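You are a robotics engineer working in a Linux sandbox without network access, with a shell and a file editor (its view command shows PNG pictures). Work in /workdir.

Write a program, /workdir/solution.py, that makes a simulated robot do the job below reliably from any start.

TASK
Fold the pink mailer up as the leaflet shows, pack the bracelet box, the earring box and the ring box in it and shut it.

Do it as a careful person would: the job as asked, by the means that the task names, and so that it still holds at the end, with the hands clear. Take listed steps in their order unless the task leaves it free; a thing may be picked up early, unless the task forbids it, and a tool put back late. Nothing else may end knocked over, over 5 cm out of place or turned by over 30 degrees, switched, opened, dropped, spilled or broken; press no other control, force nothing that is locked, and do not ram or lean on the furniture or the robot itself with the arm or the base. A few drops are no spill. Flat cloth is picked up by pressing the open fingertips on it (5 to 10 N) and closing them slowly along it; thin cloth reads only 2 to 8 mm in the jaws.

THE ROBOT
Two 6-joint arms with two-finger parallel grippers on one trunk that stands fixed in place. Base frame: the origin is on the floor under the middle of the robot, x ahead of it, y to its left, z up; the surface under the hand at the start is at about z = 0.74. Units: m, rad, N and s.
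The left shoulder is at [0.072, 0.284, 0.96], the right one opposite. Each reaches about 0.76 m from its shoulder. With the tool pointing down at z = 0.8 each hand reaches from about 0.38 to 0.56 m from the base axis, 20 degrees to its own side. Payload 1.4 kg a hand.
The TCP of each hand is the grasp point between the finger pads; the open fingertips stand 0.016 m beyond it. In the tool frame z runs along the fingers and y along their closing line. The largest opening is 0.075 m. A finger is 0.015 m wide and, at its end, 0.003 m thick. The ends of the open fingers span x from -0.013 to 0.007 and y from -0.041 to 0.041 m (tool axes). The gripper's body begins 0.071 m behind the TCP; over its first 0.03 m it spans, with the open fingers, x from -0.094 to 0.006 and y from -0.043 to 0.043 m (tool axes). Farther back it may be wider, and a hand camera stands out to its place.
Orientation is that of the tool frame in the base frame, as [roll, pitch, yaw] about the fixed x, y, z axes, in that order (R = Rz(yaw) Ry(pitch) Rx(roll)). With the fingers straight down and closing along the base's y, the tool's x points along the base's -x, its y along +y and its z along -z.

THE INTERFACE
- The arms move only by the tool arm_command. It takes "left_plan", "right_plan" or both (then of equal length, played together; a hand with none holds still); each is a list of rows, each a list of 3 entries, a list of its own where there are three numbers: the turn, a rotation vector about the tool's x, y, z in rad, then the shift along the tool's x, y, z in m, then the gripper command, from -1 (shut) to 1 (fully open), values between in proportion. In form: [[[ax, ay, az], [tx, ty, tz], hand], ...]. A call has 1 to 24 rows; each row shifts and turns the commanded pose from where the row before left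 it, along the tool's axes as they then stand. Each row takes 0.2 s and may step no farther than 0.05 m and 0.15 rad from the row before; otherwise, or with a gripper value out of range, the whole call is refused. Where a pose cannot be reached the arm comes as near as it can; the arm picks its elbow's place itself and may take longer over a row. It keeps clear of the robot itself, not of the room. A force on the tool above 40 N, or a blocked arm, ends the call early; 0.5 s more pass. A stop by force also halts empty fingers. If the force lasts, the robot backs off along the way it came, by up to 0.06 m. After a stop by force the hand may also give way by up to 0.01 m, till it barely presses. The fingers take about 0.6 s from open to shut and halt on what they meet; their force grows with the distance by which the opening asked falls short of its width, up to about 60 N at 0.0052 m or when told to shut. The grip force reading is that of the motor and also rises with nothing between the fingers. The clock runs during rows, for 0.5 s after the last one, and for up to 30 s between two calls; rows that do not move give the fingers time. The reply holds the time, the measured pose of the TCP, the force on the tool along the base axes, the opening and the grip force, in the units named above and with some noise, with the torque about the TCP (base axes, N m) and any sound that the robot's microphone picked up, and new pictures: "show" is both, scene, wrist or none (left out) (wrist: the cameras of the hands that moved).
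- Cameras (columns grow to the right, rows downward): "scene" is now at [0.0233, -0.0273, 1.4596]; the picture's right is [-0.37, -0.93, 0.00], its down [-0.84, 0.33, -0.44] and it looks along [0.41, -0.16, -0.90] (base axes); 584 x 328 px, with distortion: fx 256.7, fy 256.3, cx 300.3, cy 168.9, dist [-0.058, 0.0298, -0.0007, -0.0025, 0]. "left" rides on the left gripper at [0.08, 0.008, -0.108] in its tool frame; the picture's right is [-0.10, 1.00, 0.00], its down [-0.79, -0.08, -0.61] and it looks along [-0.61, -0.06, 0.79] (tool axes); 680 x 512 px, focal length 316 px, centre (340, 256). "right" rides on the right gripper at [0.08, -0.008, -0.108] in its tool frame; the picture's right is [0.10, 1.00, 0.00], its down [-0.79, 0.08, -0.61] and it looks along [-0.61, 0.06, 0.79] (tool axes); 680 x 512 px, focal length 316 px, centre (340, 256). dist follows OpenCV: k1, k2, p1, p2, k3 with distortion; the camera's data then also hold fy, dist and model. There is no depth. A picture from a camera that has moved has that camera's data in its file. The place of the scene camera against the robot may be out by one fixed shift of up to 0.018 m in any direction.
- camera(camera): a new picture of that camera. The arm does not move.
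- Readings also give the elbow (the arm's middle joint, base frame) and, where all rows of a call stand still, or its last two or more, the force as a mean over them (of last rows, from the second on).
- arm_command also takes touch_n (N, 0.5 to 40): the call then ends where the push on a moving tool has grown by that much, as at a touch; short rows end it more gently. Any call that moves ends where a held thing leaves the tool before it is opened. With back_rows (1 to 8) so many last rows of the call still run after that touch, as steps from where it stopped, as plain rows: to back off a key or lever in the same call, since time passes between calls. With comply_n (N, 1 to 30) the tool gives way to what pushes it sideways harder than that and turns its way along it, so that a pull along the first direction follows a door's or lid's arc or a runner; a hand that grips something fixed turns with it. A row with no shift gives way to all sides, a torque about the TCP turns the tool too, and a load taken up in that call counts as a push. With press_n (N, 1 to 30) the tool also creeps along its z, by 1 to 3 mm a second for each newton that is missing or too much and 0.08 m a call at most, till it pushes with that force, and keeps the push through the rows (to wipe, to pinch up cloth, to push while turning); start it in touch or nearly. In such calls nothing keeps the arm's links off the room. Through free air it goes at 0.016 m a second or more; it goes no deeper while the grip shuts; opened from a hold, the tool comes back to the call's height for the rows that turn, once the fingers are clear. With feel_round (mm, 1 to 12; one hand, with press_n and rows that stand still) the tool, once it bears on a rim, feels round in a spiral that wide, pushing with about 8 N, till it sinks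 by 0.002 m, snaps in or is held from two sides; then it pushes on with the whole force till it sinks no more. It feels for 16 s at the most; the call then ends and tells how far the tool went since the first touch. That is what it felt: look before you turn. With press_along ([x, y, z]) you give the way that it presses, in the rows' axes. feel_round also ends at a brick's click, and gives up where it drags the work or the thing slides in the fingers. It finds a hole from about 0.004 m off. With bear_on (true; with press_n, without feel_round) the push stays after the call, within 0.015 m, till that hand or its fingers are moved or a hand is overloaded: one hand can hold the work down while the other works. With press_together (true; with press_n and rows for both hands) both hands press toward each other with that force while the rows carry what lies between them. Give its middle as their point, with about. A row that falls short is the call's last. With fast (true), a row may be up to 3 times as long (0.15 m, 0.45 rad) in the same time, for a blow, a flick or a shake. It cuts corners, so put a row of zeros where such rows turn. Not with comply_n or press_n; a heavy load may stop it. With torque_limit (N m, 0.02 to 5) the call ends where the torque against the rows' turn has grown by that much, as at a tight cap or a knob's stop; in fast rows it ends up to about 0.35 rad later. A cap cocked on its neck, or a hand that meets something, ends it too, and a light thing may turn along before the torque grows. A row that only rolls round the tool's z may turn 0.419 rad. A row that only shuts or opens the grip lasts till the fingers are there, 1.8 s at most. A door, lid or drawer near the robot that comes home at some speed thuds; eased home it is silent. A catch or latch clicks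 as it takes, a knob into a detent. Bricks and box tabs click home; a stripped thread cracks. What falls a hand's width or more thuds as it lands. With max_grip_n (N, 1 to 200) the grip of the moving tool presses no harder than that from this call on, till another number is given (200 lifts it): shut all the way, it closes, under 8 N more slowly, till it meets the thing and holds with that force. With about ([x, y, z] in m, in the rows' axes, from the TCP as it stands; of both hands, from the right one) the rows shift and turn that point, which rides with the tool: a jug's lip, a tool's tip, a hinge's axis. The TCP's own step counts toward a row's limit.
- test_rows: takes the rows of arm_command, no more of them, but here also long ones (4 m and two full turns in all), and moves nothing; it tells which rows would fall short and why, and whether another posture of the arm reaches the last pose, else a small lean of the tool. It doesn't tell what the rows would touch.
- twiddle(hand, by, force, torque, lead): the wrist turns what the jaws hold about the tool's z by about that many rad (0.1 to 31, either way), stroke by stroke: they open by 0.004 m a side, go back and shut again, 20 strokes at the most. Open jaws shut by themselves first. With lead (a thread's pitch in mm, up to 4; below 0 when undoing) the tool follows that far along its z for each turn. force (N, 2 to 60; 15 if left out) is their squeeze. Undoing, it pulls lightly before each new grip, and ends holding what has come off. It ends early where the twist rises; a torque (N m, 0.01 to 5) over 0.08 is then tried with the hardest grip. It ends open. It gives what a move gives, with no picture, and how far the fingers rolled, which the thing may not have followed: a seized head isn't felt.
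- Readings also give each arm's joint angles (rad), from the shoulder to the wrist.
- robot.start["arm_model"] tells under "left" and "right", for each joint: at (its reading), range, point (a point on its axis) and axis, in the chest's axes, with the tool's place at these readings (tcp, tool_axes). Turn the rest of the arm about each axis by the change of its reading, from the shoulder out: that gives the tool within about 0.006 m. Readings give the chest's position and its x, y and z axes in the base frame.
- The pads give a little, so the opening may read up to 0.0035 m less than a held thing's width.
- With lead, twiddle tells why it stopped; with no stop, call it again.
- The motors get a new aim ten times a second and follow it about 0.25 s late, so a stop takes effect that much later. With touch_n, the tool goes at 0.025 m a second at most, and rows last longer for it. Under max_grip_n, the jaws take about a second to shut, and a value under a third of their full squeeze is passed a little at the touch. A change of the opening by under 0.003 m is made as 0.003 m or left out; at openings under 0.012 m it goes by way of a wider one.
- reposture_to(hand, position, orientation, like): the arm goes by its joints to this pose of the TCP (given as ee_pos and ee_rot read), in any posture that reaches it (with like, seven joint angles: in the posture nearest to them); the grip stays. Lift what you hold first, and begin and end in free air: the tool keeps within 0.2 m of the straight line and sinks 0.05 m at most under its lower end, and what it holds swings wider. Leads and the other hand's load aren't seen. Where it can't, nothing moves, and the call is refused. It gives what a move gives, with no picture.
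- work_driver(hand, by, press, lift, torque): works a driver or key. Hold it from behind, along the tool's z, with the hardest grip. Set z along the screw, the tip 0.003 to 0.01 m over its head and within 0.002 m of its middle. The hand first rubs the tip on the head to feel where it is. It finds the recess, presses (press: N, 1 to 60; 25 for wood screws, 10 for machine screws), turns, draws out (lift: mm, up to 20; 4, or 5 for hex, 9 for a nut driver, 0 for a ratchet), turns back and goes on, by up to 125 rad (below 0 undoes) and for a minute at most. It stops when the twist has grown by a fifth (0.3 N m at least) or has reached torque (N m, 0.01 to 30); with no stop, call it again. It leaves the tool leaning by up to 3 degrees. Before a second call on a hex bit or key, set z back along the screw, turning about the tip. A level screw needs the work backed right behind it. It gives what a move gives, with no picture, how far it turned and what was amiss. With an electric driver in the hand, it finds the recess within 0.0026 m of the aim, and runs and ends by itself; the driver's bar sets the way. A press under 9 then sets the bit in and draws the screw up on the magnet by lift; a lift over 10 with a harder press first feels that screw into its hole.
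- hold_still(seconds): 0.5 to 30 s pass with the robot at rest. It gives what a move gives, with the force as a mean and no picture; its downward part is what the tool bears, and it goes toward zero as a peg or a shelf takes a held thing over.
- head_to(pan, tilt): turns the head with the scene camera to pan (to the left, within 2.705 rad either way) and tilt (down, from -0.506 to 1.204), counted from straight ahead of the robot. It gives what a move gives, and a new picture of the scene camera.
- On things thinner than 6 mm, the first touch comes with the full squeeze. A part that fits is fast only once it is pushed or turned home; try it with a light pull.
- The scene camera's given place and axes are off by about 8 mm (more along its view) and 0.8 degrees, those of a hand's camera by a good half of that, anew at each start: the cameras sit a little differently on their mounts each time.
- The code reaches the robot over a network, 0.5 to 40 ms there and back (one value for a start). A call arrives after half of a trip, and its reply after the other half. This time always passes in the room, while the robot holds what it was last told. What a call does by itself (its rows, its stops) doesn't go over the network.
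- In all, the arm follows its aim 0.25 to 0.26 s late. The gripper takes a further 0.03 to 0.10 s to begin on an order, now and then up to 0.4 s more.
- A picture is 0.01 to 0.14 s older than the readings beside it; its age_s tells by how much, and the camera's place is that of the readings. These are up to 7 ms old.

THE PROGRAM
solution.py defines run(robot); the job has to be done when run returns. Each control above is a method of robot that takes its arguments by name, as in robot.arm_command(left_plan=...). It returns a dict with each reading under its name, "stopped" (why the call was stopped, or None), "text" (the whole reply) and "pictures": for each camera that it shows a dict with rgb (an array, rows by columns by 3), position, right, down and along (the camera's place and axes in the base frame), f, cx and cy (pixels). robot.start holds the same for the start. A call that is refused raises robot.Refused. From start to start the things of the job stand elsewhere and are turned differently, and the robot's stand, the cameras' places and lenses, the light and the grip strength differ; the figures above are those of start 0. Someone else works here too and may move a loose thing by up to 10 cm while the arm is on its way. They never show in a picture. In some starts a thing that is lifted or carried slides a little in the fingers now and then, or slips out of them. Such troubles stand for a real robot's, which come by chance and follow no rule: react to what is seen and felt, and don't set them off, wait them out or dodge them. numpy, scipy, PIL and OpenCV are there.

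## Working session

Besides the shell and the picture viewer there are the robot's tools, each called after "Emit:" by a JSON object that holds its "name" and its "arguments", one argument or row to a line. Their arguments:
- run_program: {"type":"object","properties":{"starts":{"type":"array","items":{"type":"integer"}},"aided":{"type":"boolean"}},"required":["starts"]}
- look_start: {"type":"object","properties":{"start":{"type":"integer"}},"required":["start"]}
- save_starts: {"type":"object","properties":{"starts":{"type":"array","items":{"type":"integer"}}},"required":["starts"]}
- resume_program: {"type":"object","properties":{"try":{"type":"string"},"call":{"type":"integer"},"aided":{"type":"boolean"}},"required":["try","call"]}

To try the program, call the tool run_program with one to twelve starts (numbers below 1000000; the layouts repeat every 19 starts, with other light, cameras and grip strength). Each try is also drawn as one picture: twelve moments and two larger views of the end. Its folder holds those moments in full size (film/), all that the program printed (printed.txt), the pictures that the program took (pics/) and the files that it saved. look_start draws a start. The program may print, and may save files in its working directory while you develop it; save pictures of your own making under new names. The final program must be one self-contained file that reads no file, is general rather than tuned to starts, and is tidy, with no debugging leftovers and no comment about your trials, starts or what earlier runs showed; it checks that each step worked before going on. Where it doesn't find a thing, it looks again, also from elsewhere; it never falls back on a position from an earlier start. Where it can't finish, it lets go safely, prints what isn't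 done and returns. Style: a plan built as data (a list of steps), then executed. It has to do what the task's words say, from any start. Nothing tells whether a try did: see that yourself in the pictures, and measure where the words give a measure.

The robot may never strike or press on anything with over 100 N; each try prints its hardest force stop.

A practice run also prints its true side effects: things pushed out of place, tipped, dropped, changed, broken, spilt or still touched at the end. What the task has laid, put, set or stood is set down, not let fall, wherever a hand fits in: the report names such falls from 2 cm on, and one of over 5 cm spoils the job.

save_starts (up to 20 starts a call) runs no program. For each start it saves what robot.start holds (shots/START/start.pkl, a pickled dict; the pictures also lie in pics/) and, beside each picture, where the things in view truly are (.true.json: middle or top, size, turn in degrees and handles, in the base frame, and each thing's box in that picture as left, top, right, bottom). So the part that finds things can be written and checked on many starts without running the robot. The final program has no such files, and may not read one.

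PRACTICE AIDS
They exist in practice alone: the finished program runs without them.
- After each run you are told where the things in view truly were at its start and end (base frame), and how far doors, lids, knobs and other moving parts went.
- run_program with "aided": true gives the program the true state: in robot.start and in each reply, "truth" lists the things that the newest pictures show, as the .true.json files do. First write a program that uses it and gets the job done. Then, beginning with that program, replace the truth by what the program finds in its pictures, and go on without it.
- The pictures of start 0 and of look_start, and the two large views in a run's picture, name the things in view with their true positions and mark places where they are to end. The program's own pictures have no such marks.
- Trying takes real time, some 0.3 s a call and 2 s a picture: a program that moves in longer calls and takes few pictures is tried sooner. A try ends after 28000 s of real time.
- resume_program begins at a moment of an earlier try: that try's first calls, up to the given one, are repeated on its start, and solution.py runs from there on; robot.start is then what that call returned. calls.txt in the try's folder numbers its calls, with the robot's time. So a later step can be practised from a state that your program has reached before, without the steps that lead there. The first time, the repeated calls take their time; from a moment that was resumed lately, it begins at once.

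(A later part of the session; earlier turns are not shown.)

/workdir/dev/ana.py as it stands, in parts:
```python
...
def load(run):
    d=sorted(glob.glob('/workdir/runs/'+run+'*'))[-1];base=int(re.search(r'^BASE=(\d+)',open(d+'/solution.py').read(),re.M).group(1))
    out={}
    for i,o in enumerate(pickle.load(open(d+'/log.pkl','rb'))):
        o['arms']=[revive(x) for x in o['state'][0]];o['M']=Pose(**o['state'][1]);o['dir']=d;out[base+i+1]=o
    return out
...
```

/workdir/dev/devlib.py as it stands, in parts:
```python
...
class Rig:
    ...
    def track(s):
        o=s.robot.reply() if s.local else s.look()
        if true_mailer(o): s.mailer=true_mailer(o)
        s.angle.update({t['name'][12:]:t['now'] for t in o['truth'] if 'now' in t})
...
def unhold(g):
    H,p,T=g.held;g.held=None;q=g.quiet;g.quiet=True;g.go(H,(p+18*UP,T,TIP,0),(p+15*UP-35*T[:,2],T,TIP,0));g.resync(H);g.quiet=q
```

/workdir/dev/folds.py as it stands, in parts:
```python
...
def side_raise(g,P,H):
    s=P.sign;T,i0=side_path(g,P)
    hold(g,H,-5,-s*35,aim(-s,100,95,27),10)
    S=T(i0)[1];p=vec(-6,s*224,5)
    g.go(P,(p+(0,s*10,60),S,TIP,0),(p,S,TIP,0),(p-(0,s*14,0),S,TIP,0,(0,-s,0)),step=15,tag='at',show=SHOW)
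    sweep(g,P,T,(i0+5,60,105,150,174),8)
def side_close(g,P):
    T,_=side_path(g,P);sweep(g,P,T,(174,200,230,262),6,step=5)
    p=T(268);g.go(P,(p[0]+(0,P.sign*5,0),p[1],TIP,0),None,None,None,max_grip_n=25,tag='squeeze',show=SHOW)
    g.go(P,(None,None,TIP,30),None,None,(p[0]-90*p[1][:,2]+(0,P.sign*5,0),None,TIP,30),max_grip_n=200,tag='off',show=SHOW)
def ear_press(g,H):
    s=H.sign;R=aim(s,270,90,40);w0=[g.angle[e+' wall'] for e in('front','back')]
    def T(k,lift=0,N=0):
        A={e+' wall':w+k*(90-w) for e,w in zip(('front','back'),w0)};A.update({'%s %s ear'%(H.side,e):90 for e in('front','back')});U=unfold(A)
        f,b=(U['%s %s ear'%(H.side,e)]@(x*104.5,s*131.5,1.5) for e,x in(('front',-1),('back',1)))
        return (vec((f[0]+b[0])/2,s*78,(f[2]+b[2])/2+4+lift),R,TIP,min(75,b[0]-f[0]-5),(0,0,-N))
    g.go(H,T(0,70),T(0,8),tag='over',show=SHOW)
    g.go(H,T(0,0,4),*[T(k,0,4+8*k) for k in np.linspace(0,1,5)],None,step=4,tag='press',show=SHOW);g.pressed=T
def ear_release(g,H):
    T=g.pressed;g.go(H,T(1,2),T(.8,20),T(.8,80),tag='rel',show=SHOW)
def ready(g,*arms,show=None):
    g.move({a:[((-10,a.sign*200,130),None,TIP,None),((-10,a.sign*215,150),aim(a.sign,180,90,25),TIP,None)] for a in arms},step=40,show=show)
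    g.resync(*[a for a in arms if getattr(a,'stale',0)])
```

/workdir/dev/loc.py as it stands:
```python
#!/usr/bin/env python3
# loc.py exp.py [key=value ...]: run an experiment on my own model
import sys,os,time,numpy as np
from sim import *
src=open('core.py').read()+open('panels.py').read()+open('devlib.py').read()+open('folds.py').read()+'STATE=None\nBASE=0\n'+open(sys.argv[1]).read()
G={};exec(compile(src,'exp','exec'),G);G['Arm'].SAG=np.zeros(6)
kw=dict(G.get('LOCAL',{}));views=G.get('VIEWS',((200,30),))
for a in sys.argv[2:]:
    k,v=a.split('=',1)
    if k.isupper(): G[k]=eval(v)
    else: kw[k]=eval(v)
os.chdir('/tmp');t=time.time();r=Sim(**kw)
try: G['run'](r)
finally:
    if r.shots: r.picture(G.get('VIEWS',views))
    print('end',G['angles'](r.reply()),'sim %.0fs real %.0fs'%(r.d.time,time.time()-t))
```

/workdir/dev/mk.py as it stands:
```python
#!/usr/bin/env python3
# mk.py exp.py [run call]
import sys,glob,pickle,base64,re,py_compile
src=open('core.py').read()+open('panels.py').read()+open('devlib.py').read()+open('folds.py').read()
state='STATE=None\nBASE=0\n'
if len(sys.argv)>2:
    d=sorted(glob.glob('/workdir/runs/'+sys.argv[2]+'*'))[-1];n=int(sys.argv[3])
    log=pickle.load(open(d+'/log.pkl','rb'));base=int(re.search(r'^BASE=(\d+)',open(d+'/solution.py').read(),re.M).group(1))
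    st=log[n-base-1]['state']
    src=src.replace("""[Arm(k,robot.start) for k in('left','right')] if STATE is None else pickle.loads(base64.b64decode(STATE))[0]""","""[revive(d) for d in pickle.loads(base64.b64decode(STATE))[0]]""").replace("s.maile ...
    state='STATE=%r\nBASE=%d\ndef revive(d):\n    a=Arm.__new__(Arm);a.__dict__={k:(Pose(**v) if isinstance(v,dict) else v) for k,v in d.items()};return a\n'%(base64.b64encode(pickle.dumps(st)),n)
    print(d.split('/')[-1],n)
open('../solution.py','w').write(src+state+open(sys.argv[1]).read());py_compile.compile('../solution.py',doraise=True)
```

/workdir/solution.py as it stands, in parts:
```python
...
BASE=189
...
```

```bash
cd /workdir/dev; cat > e24.py <<'E'
LOCAL=dict(mailer=(414,-15,2),rest={'right lid wing':18,'back wall':59,'lid':-13,'front wall':52,'right inner wall':20,'left inner wall':20,'right front ear':88,'left front ear':88,'right back ear':73,'left back ear':74});VIEWS=((180,15),(270,20))
def run(robot):
    g=Rig(robot);L,R=g.arms;g.angle={'back wall':59,'lid':-13,'front wall':52};g.track();P,H=R,L
    side_raise(g,P,H);unhold(g);g.track();ear_press(g,H);side_close(g,P);ear_release(g,H);ready(g,L,R,show='both');g.track()
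E
./loc.py e24.py | ./flt 260 | grep -v "^ H" | sed 's/Li=20 //;s/Ri=20 //;s/Rw=18 //;s/lid=-1[35]//;s/Lbe=74 Lfe=88//'
```

```text
2 hold l(-7,38,6) e(-2,3,-1) F(1,0,11)  Rbe=73 Rfe=88 b=56 f=52  M414,-15,740 2 t0 
4 at r(-7,-207,5) e(-1,3,0) F(4,-2,-2)  Rbe=73 Rfe=88 b=56 f=52  M414,-15,740 2 t0 
5 to60 r(-5,-177,78) e(1,1,2) F(4,-3,-1)  Rbe=73 Rfe=88 Ri=31 Ro=24 Rt=12 b=56 f=52  M414,-15,740 2 t0 Rp0~riw:1
6 to105 r(-5,-117,105) e(1,1,1) F(5,-2,-1) w37  Rbe=73 Rfe=88 Ri=36 Ro=50 Rt=26 b=56 f=52  M414,-15,740 2 t0 Rp0~riw:1
7 to150 r(-5,-60,91) e(1,-3,-2) F(4,-1,0) w75  Rbe=78 Rfe=88 Ri=42 Ro=73 Rt=42 b=55 f=52  M414,-15,740 2 t0 Rp0~riw:2 rbe~row:0
8 to174 r(-5,-49,77) e(1,-2,1) F(-3,-3,5) w65  Rbe=81 Rfe=93 Ri=48 Ro=77 Rt=49 b=55 f=52  M415,-15,740 2 t0 Rp0~riw:3 rbe~riw:0 rbe~row:1 rfe~riw:5
12 over l(-2,77,77) e(-1,-1,1) F(-1,0,1) w75  Rbe=80 Rfe=91 Ri=48 Ro=75 Rt=50 b=56 f=54  M415,-15,740 2 t0 Rp0~riw:3 rbe~riw:1 rbe~row:1 rfe~riw:4
13 press l(7,84,48) e(7,6,-6) F(0,0,11) w25 Lbe=74 Lfe=82 Rbe=80 Rfe=88 Ri=48 Ro=74 Rt=51 b=56 f=90  M414,-15,740 2 t0 Lp0~lfe:9 Rp0~riw:3 rbe~riw:3 rbe~row:1 rfe~riw:2
14 to200 r(-6,-51,60) e(0,-4,4) F(-5,-5,12) w50 Lbe=74 Lfe=81 Rbe=89 Rfe=89 Ri=70 Ro=85 Rt=40 b=58 f=90  M414,-15,740 2 t0 Lp0~lfe:10 Rm0~row:8 Rp0~riw:7 rbe~riw:24 rbe~row:4
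15 to230 r(-4,-59,41) e(2,-1,5) F(-5,-4,10) w37 Lbe=74 Lfe=80 Rbe=90 Rfe=89 Ri=87 Ro=88 Rt=49 b=60 f=90  M414,-15,740 2 t0 Lp0~lfe:9 Rm0~row:14 Rp0~riw:9 rbe~riw:25 rbe~row:3 rbe~rwt:20
16 to262 r(-4,-77,31) e(2,1,8) F(-6,-4,13) w18 Lbe=74 Lfe=79 Rbe=89 Rfe=89 Ri=117 Ro=89 Rt=48 b=62 f=90  M414,-15,740 2 t0 Lm0~lbe:1 Lp0~lfe:9 Rm0~row:29 Rp0~riw:26 rbe~riw:188 rbe~row:6 rbe~rwt:231 rfe~riw:9 rfe~row:1
17 squeeze r(-3,-88,30) e(3,0,8) F(-6,-4,12) w14 Lbe=74 Lfe=78 Rbe=89 Rfe=89 Ri=120 Ro=90 Rt=51 b=62 f=90  M414,-15,740 2 t0 Lm0~lbe:2 Lp0~lfe:8 Rm0~row:25 Rm1~row:11 Rp0~riw:25 rbe~riw:197 rbe~row:5 rbe~rwt:315 rfe~riw:20 rfe~row:1
18 off r(-39,-89,105) e(0,-1,-1) F(1,0,-1) w31 Lbe=74 Lfe=86 Lo=5 Rbe=89 Rfe=89 Ri=99 Ro=88 Rt=47 b=62 f=74  M374,-37,790 -3 t20 Lm0~lbe:2 Lp0~lfe:8 Rm0~row:10 Rm1~row:4 Rp0~riw:16 rbe~riw:131 rbe~row:6 rbe~rwt:287 rfe~riw:6 rfe~row:2
19 rel l(-1,80,135) e(-1,2,-3) F(0,0,-2) w38 Lbe=93 Lfe=86 Rbe=89 Rfe=89 Ri=99 Ro=88 Rt=47 Rw=17 b=62 f=74 lid=-14 M405,-30,812 -4 t29 Lm0~lbe:2 Rm0~row:8 Rm1~row:3 Rp0~riw:6 rbe~riw:20 rbe~row:2 rbe~rwt:21 rfe~riw:4 rfe~row:2
20 l(-10,215,150) e(0,0,0) F(3,0,0) w38 r(-10,-216,149) e(0,-1,-1) F(-5,1,-1) w31 Lbe=74 Lfe=86 Rbe=88 Rfe=89 Ri=91 Ro=88 Rt=46 b=62 f=71  M352,-161,866 28 t54 Lm0~lbe:1 Rm0~row:8 Rp0~riw:6 Rp2~fw:1 rbe~riw:17 rbe~row:2 rbe~rwt:18 rfe~riw:5 
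end Lbe=74 Lfe=86 Rbe=88 Rfe=89 Ri=91 Ro=88 Rt=46 b=62 f=71  M352,-161,866 28 t54 sim 44s real 8s
```

View /tmp/a.png

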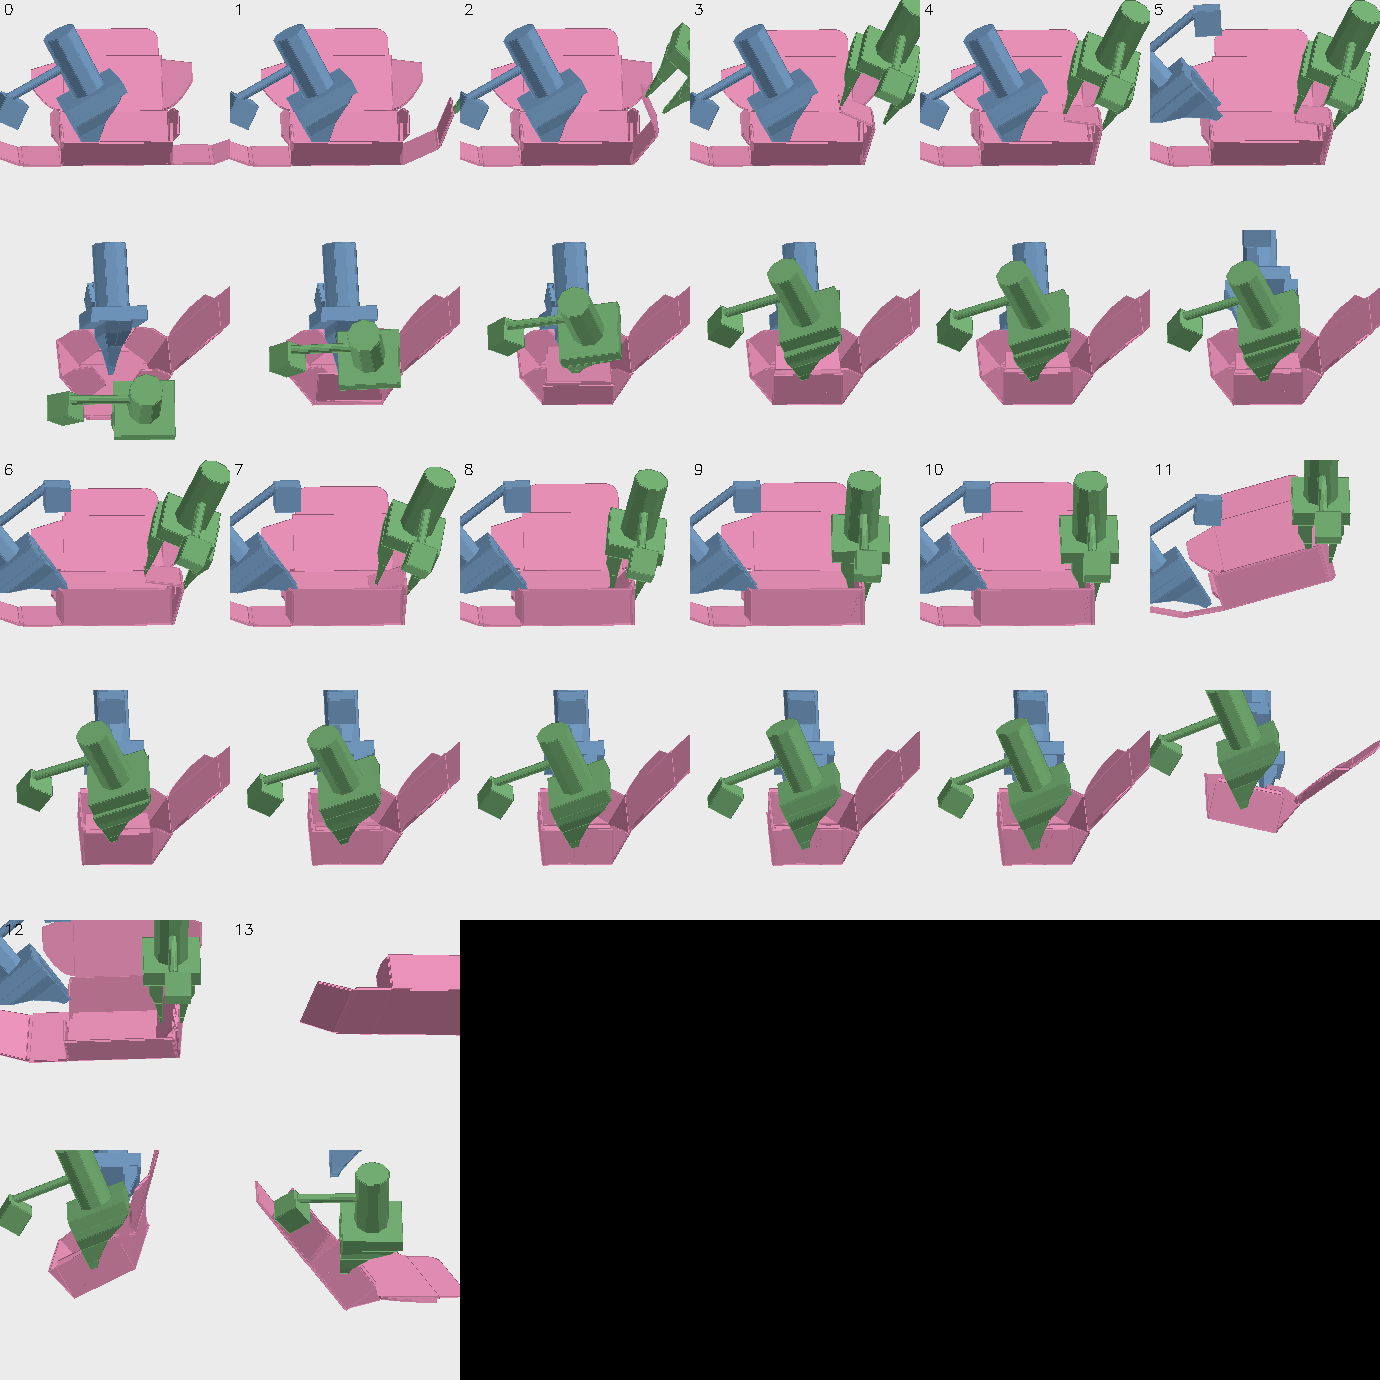

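```bash
cd /workdir/dev; cat > e25.py <<'E'
def run(robot):
    g=Rig(robot);L,R=g.arms;g.angle={'back wall':59,'lid':-13,'front wall':52};g.track();P,H=R,L
    side_raise(g,P,H);side_close(g,P);unhold(g);ready(g,L,R,show='both');g.track()
E
sed -i "s/^        if getattr(g,'held',None) and not g.quiet and tag!='back'.*$//" folds.py; ./mk.py e25.py 042 234
```

```text
042_start13 234
```

Emit:
{"name": "resume_program", "arguments": {
  "try": "042_start13",
  "call": 234,
  "aided": true
}}

```text
start 13: the program ran to its end; ended at 464 s after 18 calls; force stops 3, the hardest at 57 N; side effects: none; picture: runs/043_start13/film.png
truly, at the start (base frame, m): pink mailer middle [0.421, 0.005, 0.741], turned -97.0 degrees; bracelet box middle [0.419, -0.299, 0.749], turned 132.0 degrees; pink mailer inside top [0.425, 0.005, 0.743], turned -97.0 degrees; earring box middle [0.318, -0.262, 0.749], turned -94.0 degrees; ring box middle [0.395, 0.36, 0.75], turned -80.0 degrees; pink mailer left front ear middle [0.35, 0.129, 0.741], turned to -0.0 degrees (shut 90.0, open 0.0); pink mailer right wall top middle [0.403, -0.152, 0.741], turned to 0.0 degrees (shut 90.0, open 0.0); pink mailer right inner wall middle [0.399, -0.185, 0.741], turned to 0.0 degrees (shut 90.0, open 0.0); pink mailer right outer wall middle [0.407, -0.118, 0.741], turned to -0.0 degrees (shut 90.0, open 0.0); pink mailer right front ear middle [0.323, -0.099, 0.741], turned to -0.0 degrees (shut 90.0, open 0.0); pink mailer front wall middle [0.335, 0.015, 0.741], turned to 0.0 degrees (shut 90.0, open 0.0); pink mailer left outer wall middle [0.436, 0.128, 0.741], turned to -0.0 degrees (shut 90.0, open 0.0); pink mailer left wall top middle [0.44, 0.162, 0.741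], turned to 0.0 degrees (shut 90.0, open 0.0); pink mailer right back ear middle [0.493, -0.119, 0.741], turned to 0.0 degrees (shut 90.0, open 0.0); pink mailer left inner wall middle [0.444, 0.195, 0.741], turned to 0.0 degrees (shut 90.0, open 0.0); pink mailer left back ear middle [0.52, 0.109, 0.741], turned to 0.0 degrees (shut 90.0, open 0.0)
truly, at the end (base frame, m): pink mailer middle [0.401, 0.006, 0.741], turned -96.0 degrees; bracelet box middle [0.415, -0.257, 0.749], turned 132.0 degrees; pink mailer inside top [0.405, 0.006, 0.743], turned -96.0 degrees; earring box middle [0.319, -0.278, 0.749], turned -103.0 degrees; ring box middle [0.395, 0.36, 0.75], turned -80.0 degrees; pink mailer right inner wall middle [0.389, -0.115, 0.827], turned to 45.8 degrees (shut 90.0, open 0.0); pink mailer left inner wall middle [0.421, 0.195, 0.752], turned to 19.0 degrees (shut 90.0, open 0.0); pink mailer right wall top middle [0.388, -0.122, 0.796], turned to 3.7 degrees (shut 90.0, open 0.0); pink mailer left front ear middle [0.359, 0.102, 0.78], turned to 88.0 degrees (shut 90.0, open 0.0); pink mailer left wall top middle [0.418, 0.163, 0.742], turned to 0.5 degrees (shut 90.0, open 0.0); pink mailer left back ear middle [0.464, 0.097, 0.779], turned to 73.2 degrees (shut 90.0, open 0.0); pink mailer right lid wing middle [0.515, -0.11, 0.836], turned to 18.6 degrees (shut 90.0, open 0.0); pink mailer left outer wall middle [0.414, 0.129, 0.742], turned to 0.1 degrees (shut 90.0, open 0.0); pink mailer right back ear middle [0.443, -0.096, 0.779], turned to 73.3 degrees (shut 90.0, open 0.0); pink mailer right outer wall middle [0.39, -0.103, 0.767], turned to 56.7 degrees (shut 90.0, open 0.0); pink mailer left lid wing middle [0.541, 0.097, 0.831], turned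 to 0.2 degrees (shut 90.0, open 0.0)
truly, parts that move: pink mailer left front ear turns from 90 (shut) to 0 (open) degrees: -0 at the start, -8 to 172 on the way, 88 at the end; pink mailer right wall top turns from 90 (shut) to 0 (open) degrees: 0 at the start, 0 to 14.2 on the way, 3.7 at the end; pink mailer right inner wall turns from 90 (shut) to 0 (open) degrees: 0 at the start, 0 to 82.2 on the way, 45.8 at the end; pink mailer right outer wall turns from 90 (shut) to 0 (open) degrees: -0 at the start, -0 to 101.8 on the way, 56.7 at the end; pink mailer right front ear turns from 90 (shut) to 0 (open) degrees: -0 at the start, -1.4 to 172 on the way, 87.7 at the end; pink mailer front wall turns from 90 (shut) to 0 (open) degrees: 0 at the start, 0 to 87.6 on the way, 56 at the end; pink mailer left outer wall turns from 90 (shut) to 0 (open) degrees: -0 at the start, -0 to 0.7 on the way, 0.1 at the end; pink mailer left wall top turns from 90 (shut) to 0 (open) degrees: 0 at the start, 0 to 1.1 on the way, 0.5 at the end
235 look Lbe=74 Lfe=89 Li=20 Rbe=73 Rfe=88 Ri=19 Rw=19 M414,-15,741 2 t0
237 hold l(-10,40,3) e(-5,5,-4) F(1,0,12) w0   
238 at r(-9,-204,16) e(-3,6,11) F(6,-5,2) w0 Lbe=74 Lfe=89 Rbe=73 Rfe=88 Ri=23 Ro=2 Rt=2 b=59 f=52 M414,-15,741 2 t0  
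239 to60 r(-6,-175,76) e(0,3,1) F(5,-4,-3) w0 Lbe=74 Lfe=89 Rbe=73 Rfe=88 Ri=37 Ro=22 Rt=9 b=59 f=52 M414,-15,741 2 t0  
240 to105 r(-8,-116,105) e(-2,2,1) F(6,-3,-2) w38 Lbe=74 Lfe=89 Rbe=73 Rfe=88 Ri=40 Ro=57 Rt=10 b=59 f=52 M414,-15,741 2 t0  
241 to150 r(-9,-55,93) e(-3,2,0) F(3,0,-1) w75 Lbe=74 Lfe=89 Rbe=94 Rfe=94 Ri=44 Ro=92 Rt=12 b=59 f=52 M414,-15,741 2 t0  
242 to174 r(-9,-47,78) e(-3,1,2) F(-1,-1,4) w65 Lbe=74 Lfe=89 Rbe=104 Rfe=102 Ri=55 Ro=97 Rt=14 b=59 f=53 M414,-15,741 2 t0  
243 to200 r(-8,-43,64) e(-2,4,8) F(-5,-7,16) w50 Lbe=74 Lfe=89 Rbe=105 Rfe=103 Ri=77 Ro=98 Rt=11 b=59 f=53 M414,-15,741 2 t0  
244 to230 r(-8,-45,61) e(-2,13,25) F(-4,-6,14) w47 Lbe=74 Lfe=89 Rbe=107 Rfe=105 Ri=82 Ro=99 Rt=8 b=59 f=54 M414,-15,741 2 t0 stopped in row 6 (right hand): the force on the tool passed its limit at 43 N (the readings are from after the stop); the commande 
245 to262 r(-7,-53,58) e(-1,25,34) F(-2,-5,14) w44 Lbe=74 Lfe=88 Rbe=109 Rfe=107 Ri=82 Ro=100 Rt=9 b=58 f=55 M414,-12,741 2 t0 stopped in row 6 (right hand): the force on the tool passed its limit at 45 N (the readings are from after the stop); the commande 
246 squeeze r(-6,-54,54) e(0,33,32) F(-4,-2,8) w44 Lbe=73 Lfe=88 Rbe=114 Rfe=112 Ri=82 Ro=102 Rt=9 b=57 f=56 M415,-6,741 2 t0 stopped in row 3 (right hand): the force on the tool passed its limit at 57 N (the readings are from after the stop); the commande 
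247 off r(-41,-91,101) e(-1,-3,-5) F(5,2,0) w30 Lbe=73 Lfe=88 Rbe=75 Rfe=88 Ri=49 Ro=67 Rt=4 b=57 f=56 M401,6,741 -6 t0  
250  l(-10,216,150) e(0,1,0) F(-5,0,-2) w0 r(-12,-219,149) e(-2,-4,-1) F(-6,1,-1) w30 Lbe=73 Lfe=88 Li=19 Rbe=73 Ri=46 Ro=57 Rt=4 Rw=19 M401,6,741 -6 t0  
252 look Lbe=73 Lfe=88 Li=19 Rbe=73 Ri=46 Ro=57 Rt=4 Rw=19 M401,6,741 -6 t0
```

```bash
cd /workdir/dev; cat ana.py | head -20; python3 - <<'E'
import pickle,re,glob
def rows(run,names,a=0,b=999):
    d=sorted(glob.glob('/workdir/runs/'+run+'*'))[-1];log=pickle.load(open(d+'/log.pkl','rb'));base=int(re.search(r'^BASE=(\d+)',open(d+'/solution.py').read(),re.M).group(1))
    for i,o in enumerate(log):
        n=i+base+1
        if not(a<=n<=b) or not o.get('cams'): continue
        T={t['name'][12:]:t for t in o.get('truth',[])}
        print(run,n,' '.join('%s=%.1f'%(k,T[k]['now']) if k in T else k+'=?' for k in names), 'tilt %.1f'%T['']['tilt'] if '' in T else '')
for r,a,b in(('039',150,157),('040',150,154),('041',151,166)): rows(r,['front wall','back wall','lid','right lid wing'],a,b)
rows('043',['right outer wall','right wall top','right inner wall'],235,252)
rows('042',['back wall','right back ear','front wall','right front ear'],190,207)
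E
```

```text
import pickle,glob,re,numpy as np,core
from core import *
exec(open('/workdir/dev/panels.py').read())
np.set_printoptions(precision=1,suppress=True,linewidth=200)
def revive(d):
    a=Arm.__new__(Arm);a.__dict__={k:(Pose(**v) if isinstance(v,dict) else v) for k,v in d.items()};return a
def load(run):
    d=sorted(glob.glob('/workdir/runs/'+run+'*'))[-1];base=int(re.search(r'^BASE=(\d+)',open(d+'/solution.py').read(),re.M).group(1))
    out={}
    for i,o in enumerate(pickle.load(open(d+'/log.pkl','rb'))):
        o['arms']=[revive(x) for x in o['state'][0]];o['M']=Pose(**o['state'][1]);o['dir']=d;out[base+i+1]=o
    return out
def ik(a,T,q):
    q=q.copy()
    for _ in range(8):
        b,P,A=a.chain(q);q=q+np.linalg.solve(np.r_[np.radians(np.cross(A,b.at-P)).T,A.T],b.change_to(T))
    return q
039 150 front wall=1.2 back wall=-0.4 lid=0.0 right lid wing=28.7 tilt 0.0
039 151 front wall=18.8 back wall=5.6 lid=1.1 right lid wing=33.2 tilt 0.0
039 152 front wall=63.0 back wall=6.7 lid=2.2 right lid wing=19.6 tilt 0.0
039 153 front wall=21.7 back wall=0.6 lid=0.8 right lid wing=19.8 tilt 0.0
039 156 front wall=21.7 back wall=0.6 lid=0.8 right lid wing=20.2 tilt 0.0
039 157 front wall=21.7 back wall=0.6 lid=0.8 right lid wing=20.2 tilt 0.0
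040 150 front wall=0.7 back wall=-0.4 lid=0.0 right lid wing=23.8 tilt 0.0
040 151 front wall=8.6 back wall=2.5 lid=1.0 right lid wing=26.5 tilt 0.0
040 152 front wall=17.9 back wall=5.6 lid=1.8 right lid wing=25.5 tilt 0.0
040 153 front wall=60.9 back wall=7.2 lid=2.6 right lid wing=19.2 tilt 0.0
040 154 front wall=15.2 back wall=-0.1 lid=0.6 right lid wing=19.1 tilt 0.0
041 151 front wall=8.6 back wall=2.4 lid=0.6 right lid wing=25.6 tilt 0.0
041 152 front wall=59.2 back wall=7.9 lid=3.3 right lid wing=19.6 tilt 0.0
041 153 front wall=14.9 back wall=-0.1 lid=0.6 right lid wing=19.1 tilt 0.0
041 157 front wall=20.0 back wall=-0.1 lid=0.6 right lid wing=20.2 tilt 0.0
041 161 front wall=20.2 back wall=14.3 lid=6.5 right lid wing=27.1 tilt 0.0
041 162 front wall=20.2 back wall=59.9 lid=4.3 right lid wing=19.2 tilt 0.0
041 163 front wall=20.2 back wall=108.9 lid=0.1 right lid wing=19.0 tilt 0.0
041 164 front wall=20.2 back wall=141.4 lid=-35.3 right lid wing=18.9 tilt 0.0
041 165 front wall=20.2 back wall=137.7 lid=-31.7 right lid wing=18.9 tilt 0.0
043 235 right outer wall=0.2 right wall top=0.0 right inner wall=19.4 tilt 0.0
043 238 right outer wall=2.3 right wall top=2.3 right inner wall=23.2 tilt 0.0
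043 239 right outer wall=22.4 right wall top=9.0 right inner wall=37.4 tilt 0.0
043 240 right outer wall=57.3 right wall top=10.3 right inner wall=39.8 tilt 0.0
043 241 right outer wall=92.0 right wall top=11.6 right inner wall=44.2 tilt 0.0
043 242 right outer wall=97.3 right wall top=14.2 right inner wall=55.4 tilt 0.0
043 243 right outer wall=98.0 right wall top=11.0 right inner wall=77.2 tilt 0.0
043 244 right outer wall=98.9 right wall top=8.5 right inner wall=82.0 tilt 0.0
043 245 right outer wall=100.1 right wall top=9.3 right inner wall=81.8 tilt 0.0
043 246 right outer wall=101.8 right wall top=8.7 right inner wall=82.2 tilt 0.0
043 247 right outer wall=67.2 right wall top=4.1 right inner wall=48.7 tilt 0.0
043 250 right outer wall=56.7 right wall top=3.7 right inner wall=45.8 tilt 0.0
043 252 right outer wall=56.7 right wall top=3.7 right inner wall=45.8 tilt 0.0
042 190 back wall=? right back ear=? front wall=? right front ear=-1.4 tilt 0.0
042 193 back wall=67.1 right back ear=2.6 front wall=67.7 right front ear=? tilt 0.0
042 194 back wall=81.0 right back ear=42.5 front wall=67.7 right front ear=? tilt 0.0
042 195 back wall=71.9 right back ear=92.3 front wall=67.7 right front ear=-1.4 tilt 0.0
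042 196 back wall=63.9 right back ear=134.7 front wall=67.7 right front ear=-1.4 tilt 0.0
042 197 back wall=58.6 right back ear=145.7 front wall=67.7 right front ear=-1.4 tilt 0.0
042 198 back wall=58.7 right back ear=73.6 front wall=67.7 right front ear=-1.4 tilt 0.0
042 199 back wall=58.7 right back ear=73.3 front wall=67.7 right front ear=? tilt 0.0
042 201 back wall=58.8 right back ear=? front wall=67.7 right front ear=-1.4 tilt 0.0
042 202 back wall=58.8 right back ear=73.3 front wall=87.6 right front ear=31.2 tilt 0.0
042 203 back wall=58.8 right back ear=73.3 front wall=67.9 right front ear=92.3 tilt 0.0
042 204 back wall=58.8 right back ear=73.3 front wall=60.4 right front ear=141.3 tilt 0.0
042 205 back wall=58.8 right back ear=73.3 front wall=56.0 right front ear=172.0 tilt 0.0
042 206 back wall=58.8 right back ear=73.3 front wall=56.1 right front ear=87.9 tilt 0.0
042 207 back wall=58.8 right back ear=? front wall=56.1 right front ear=87.7 tilt 0.0
```

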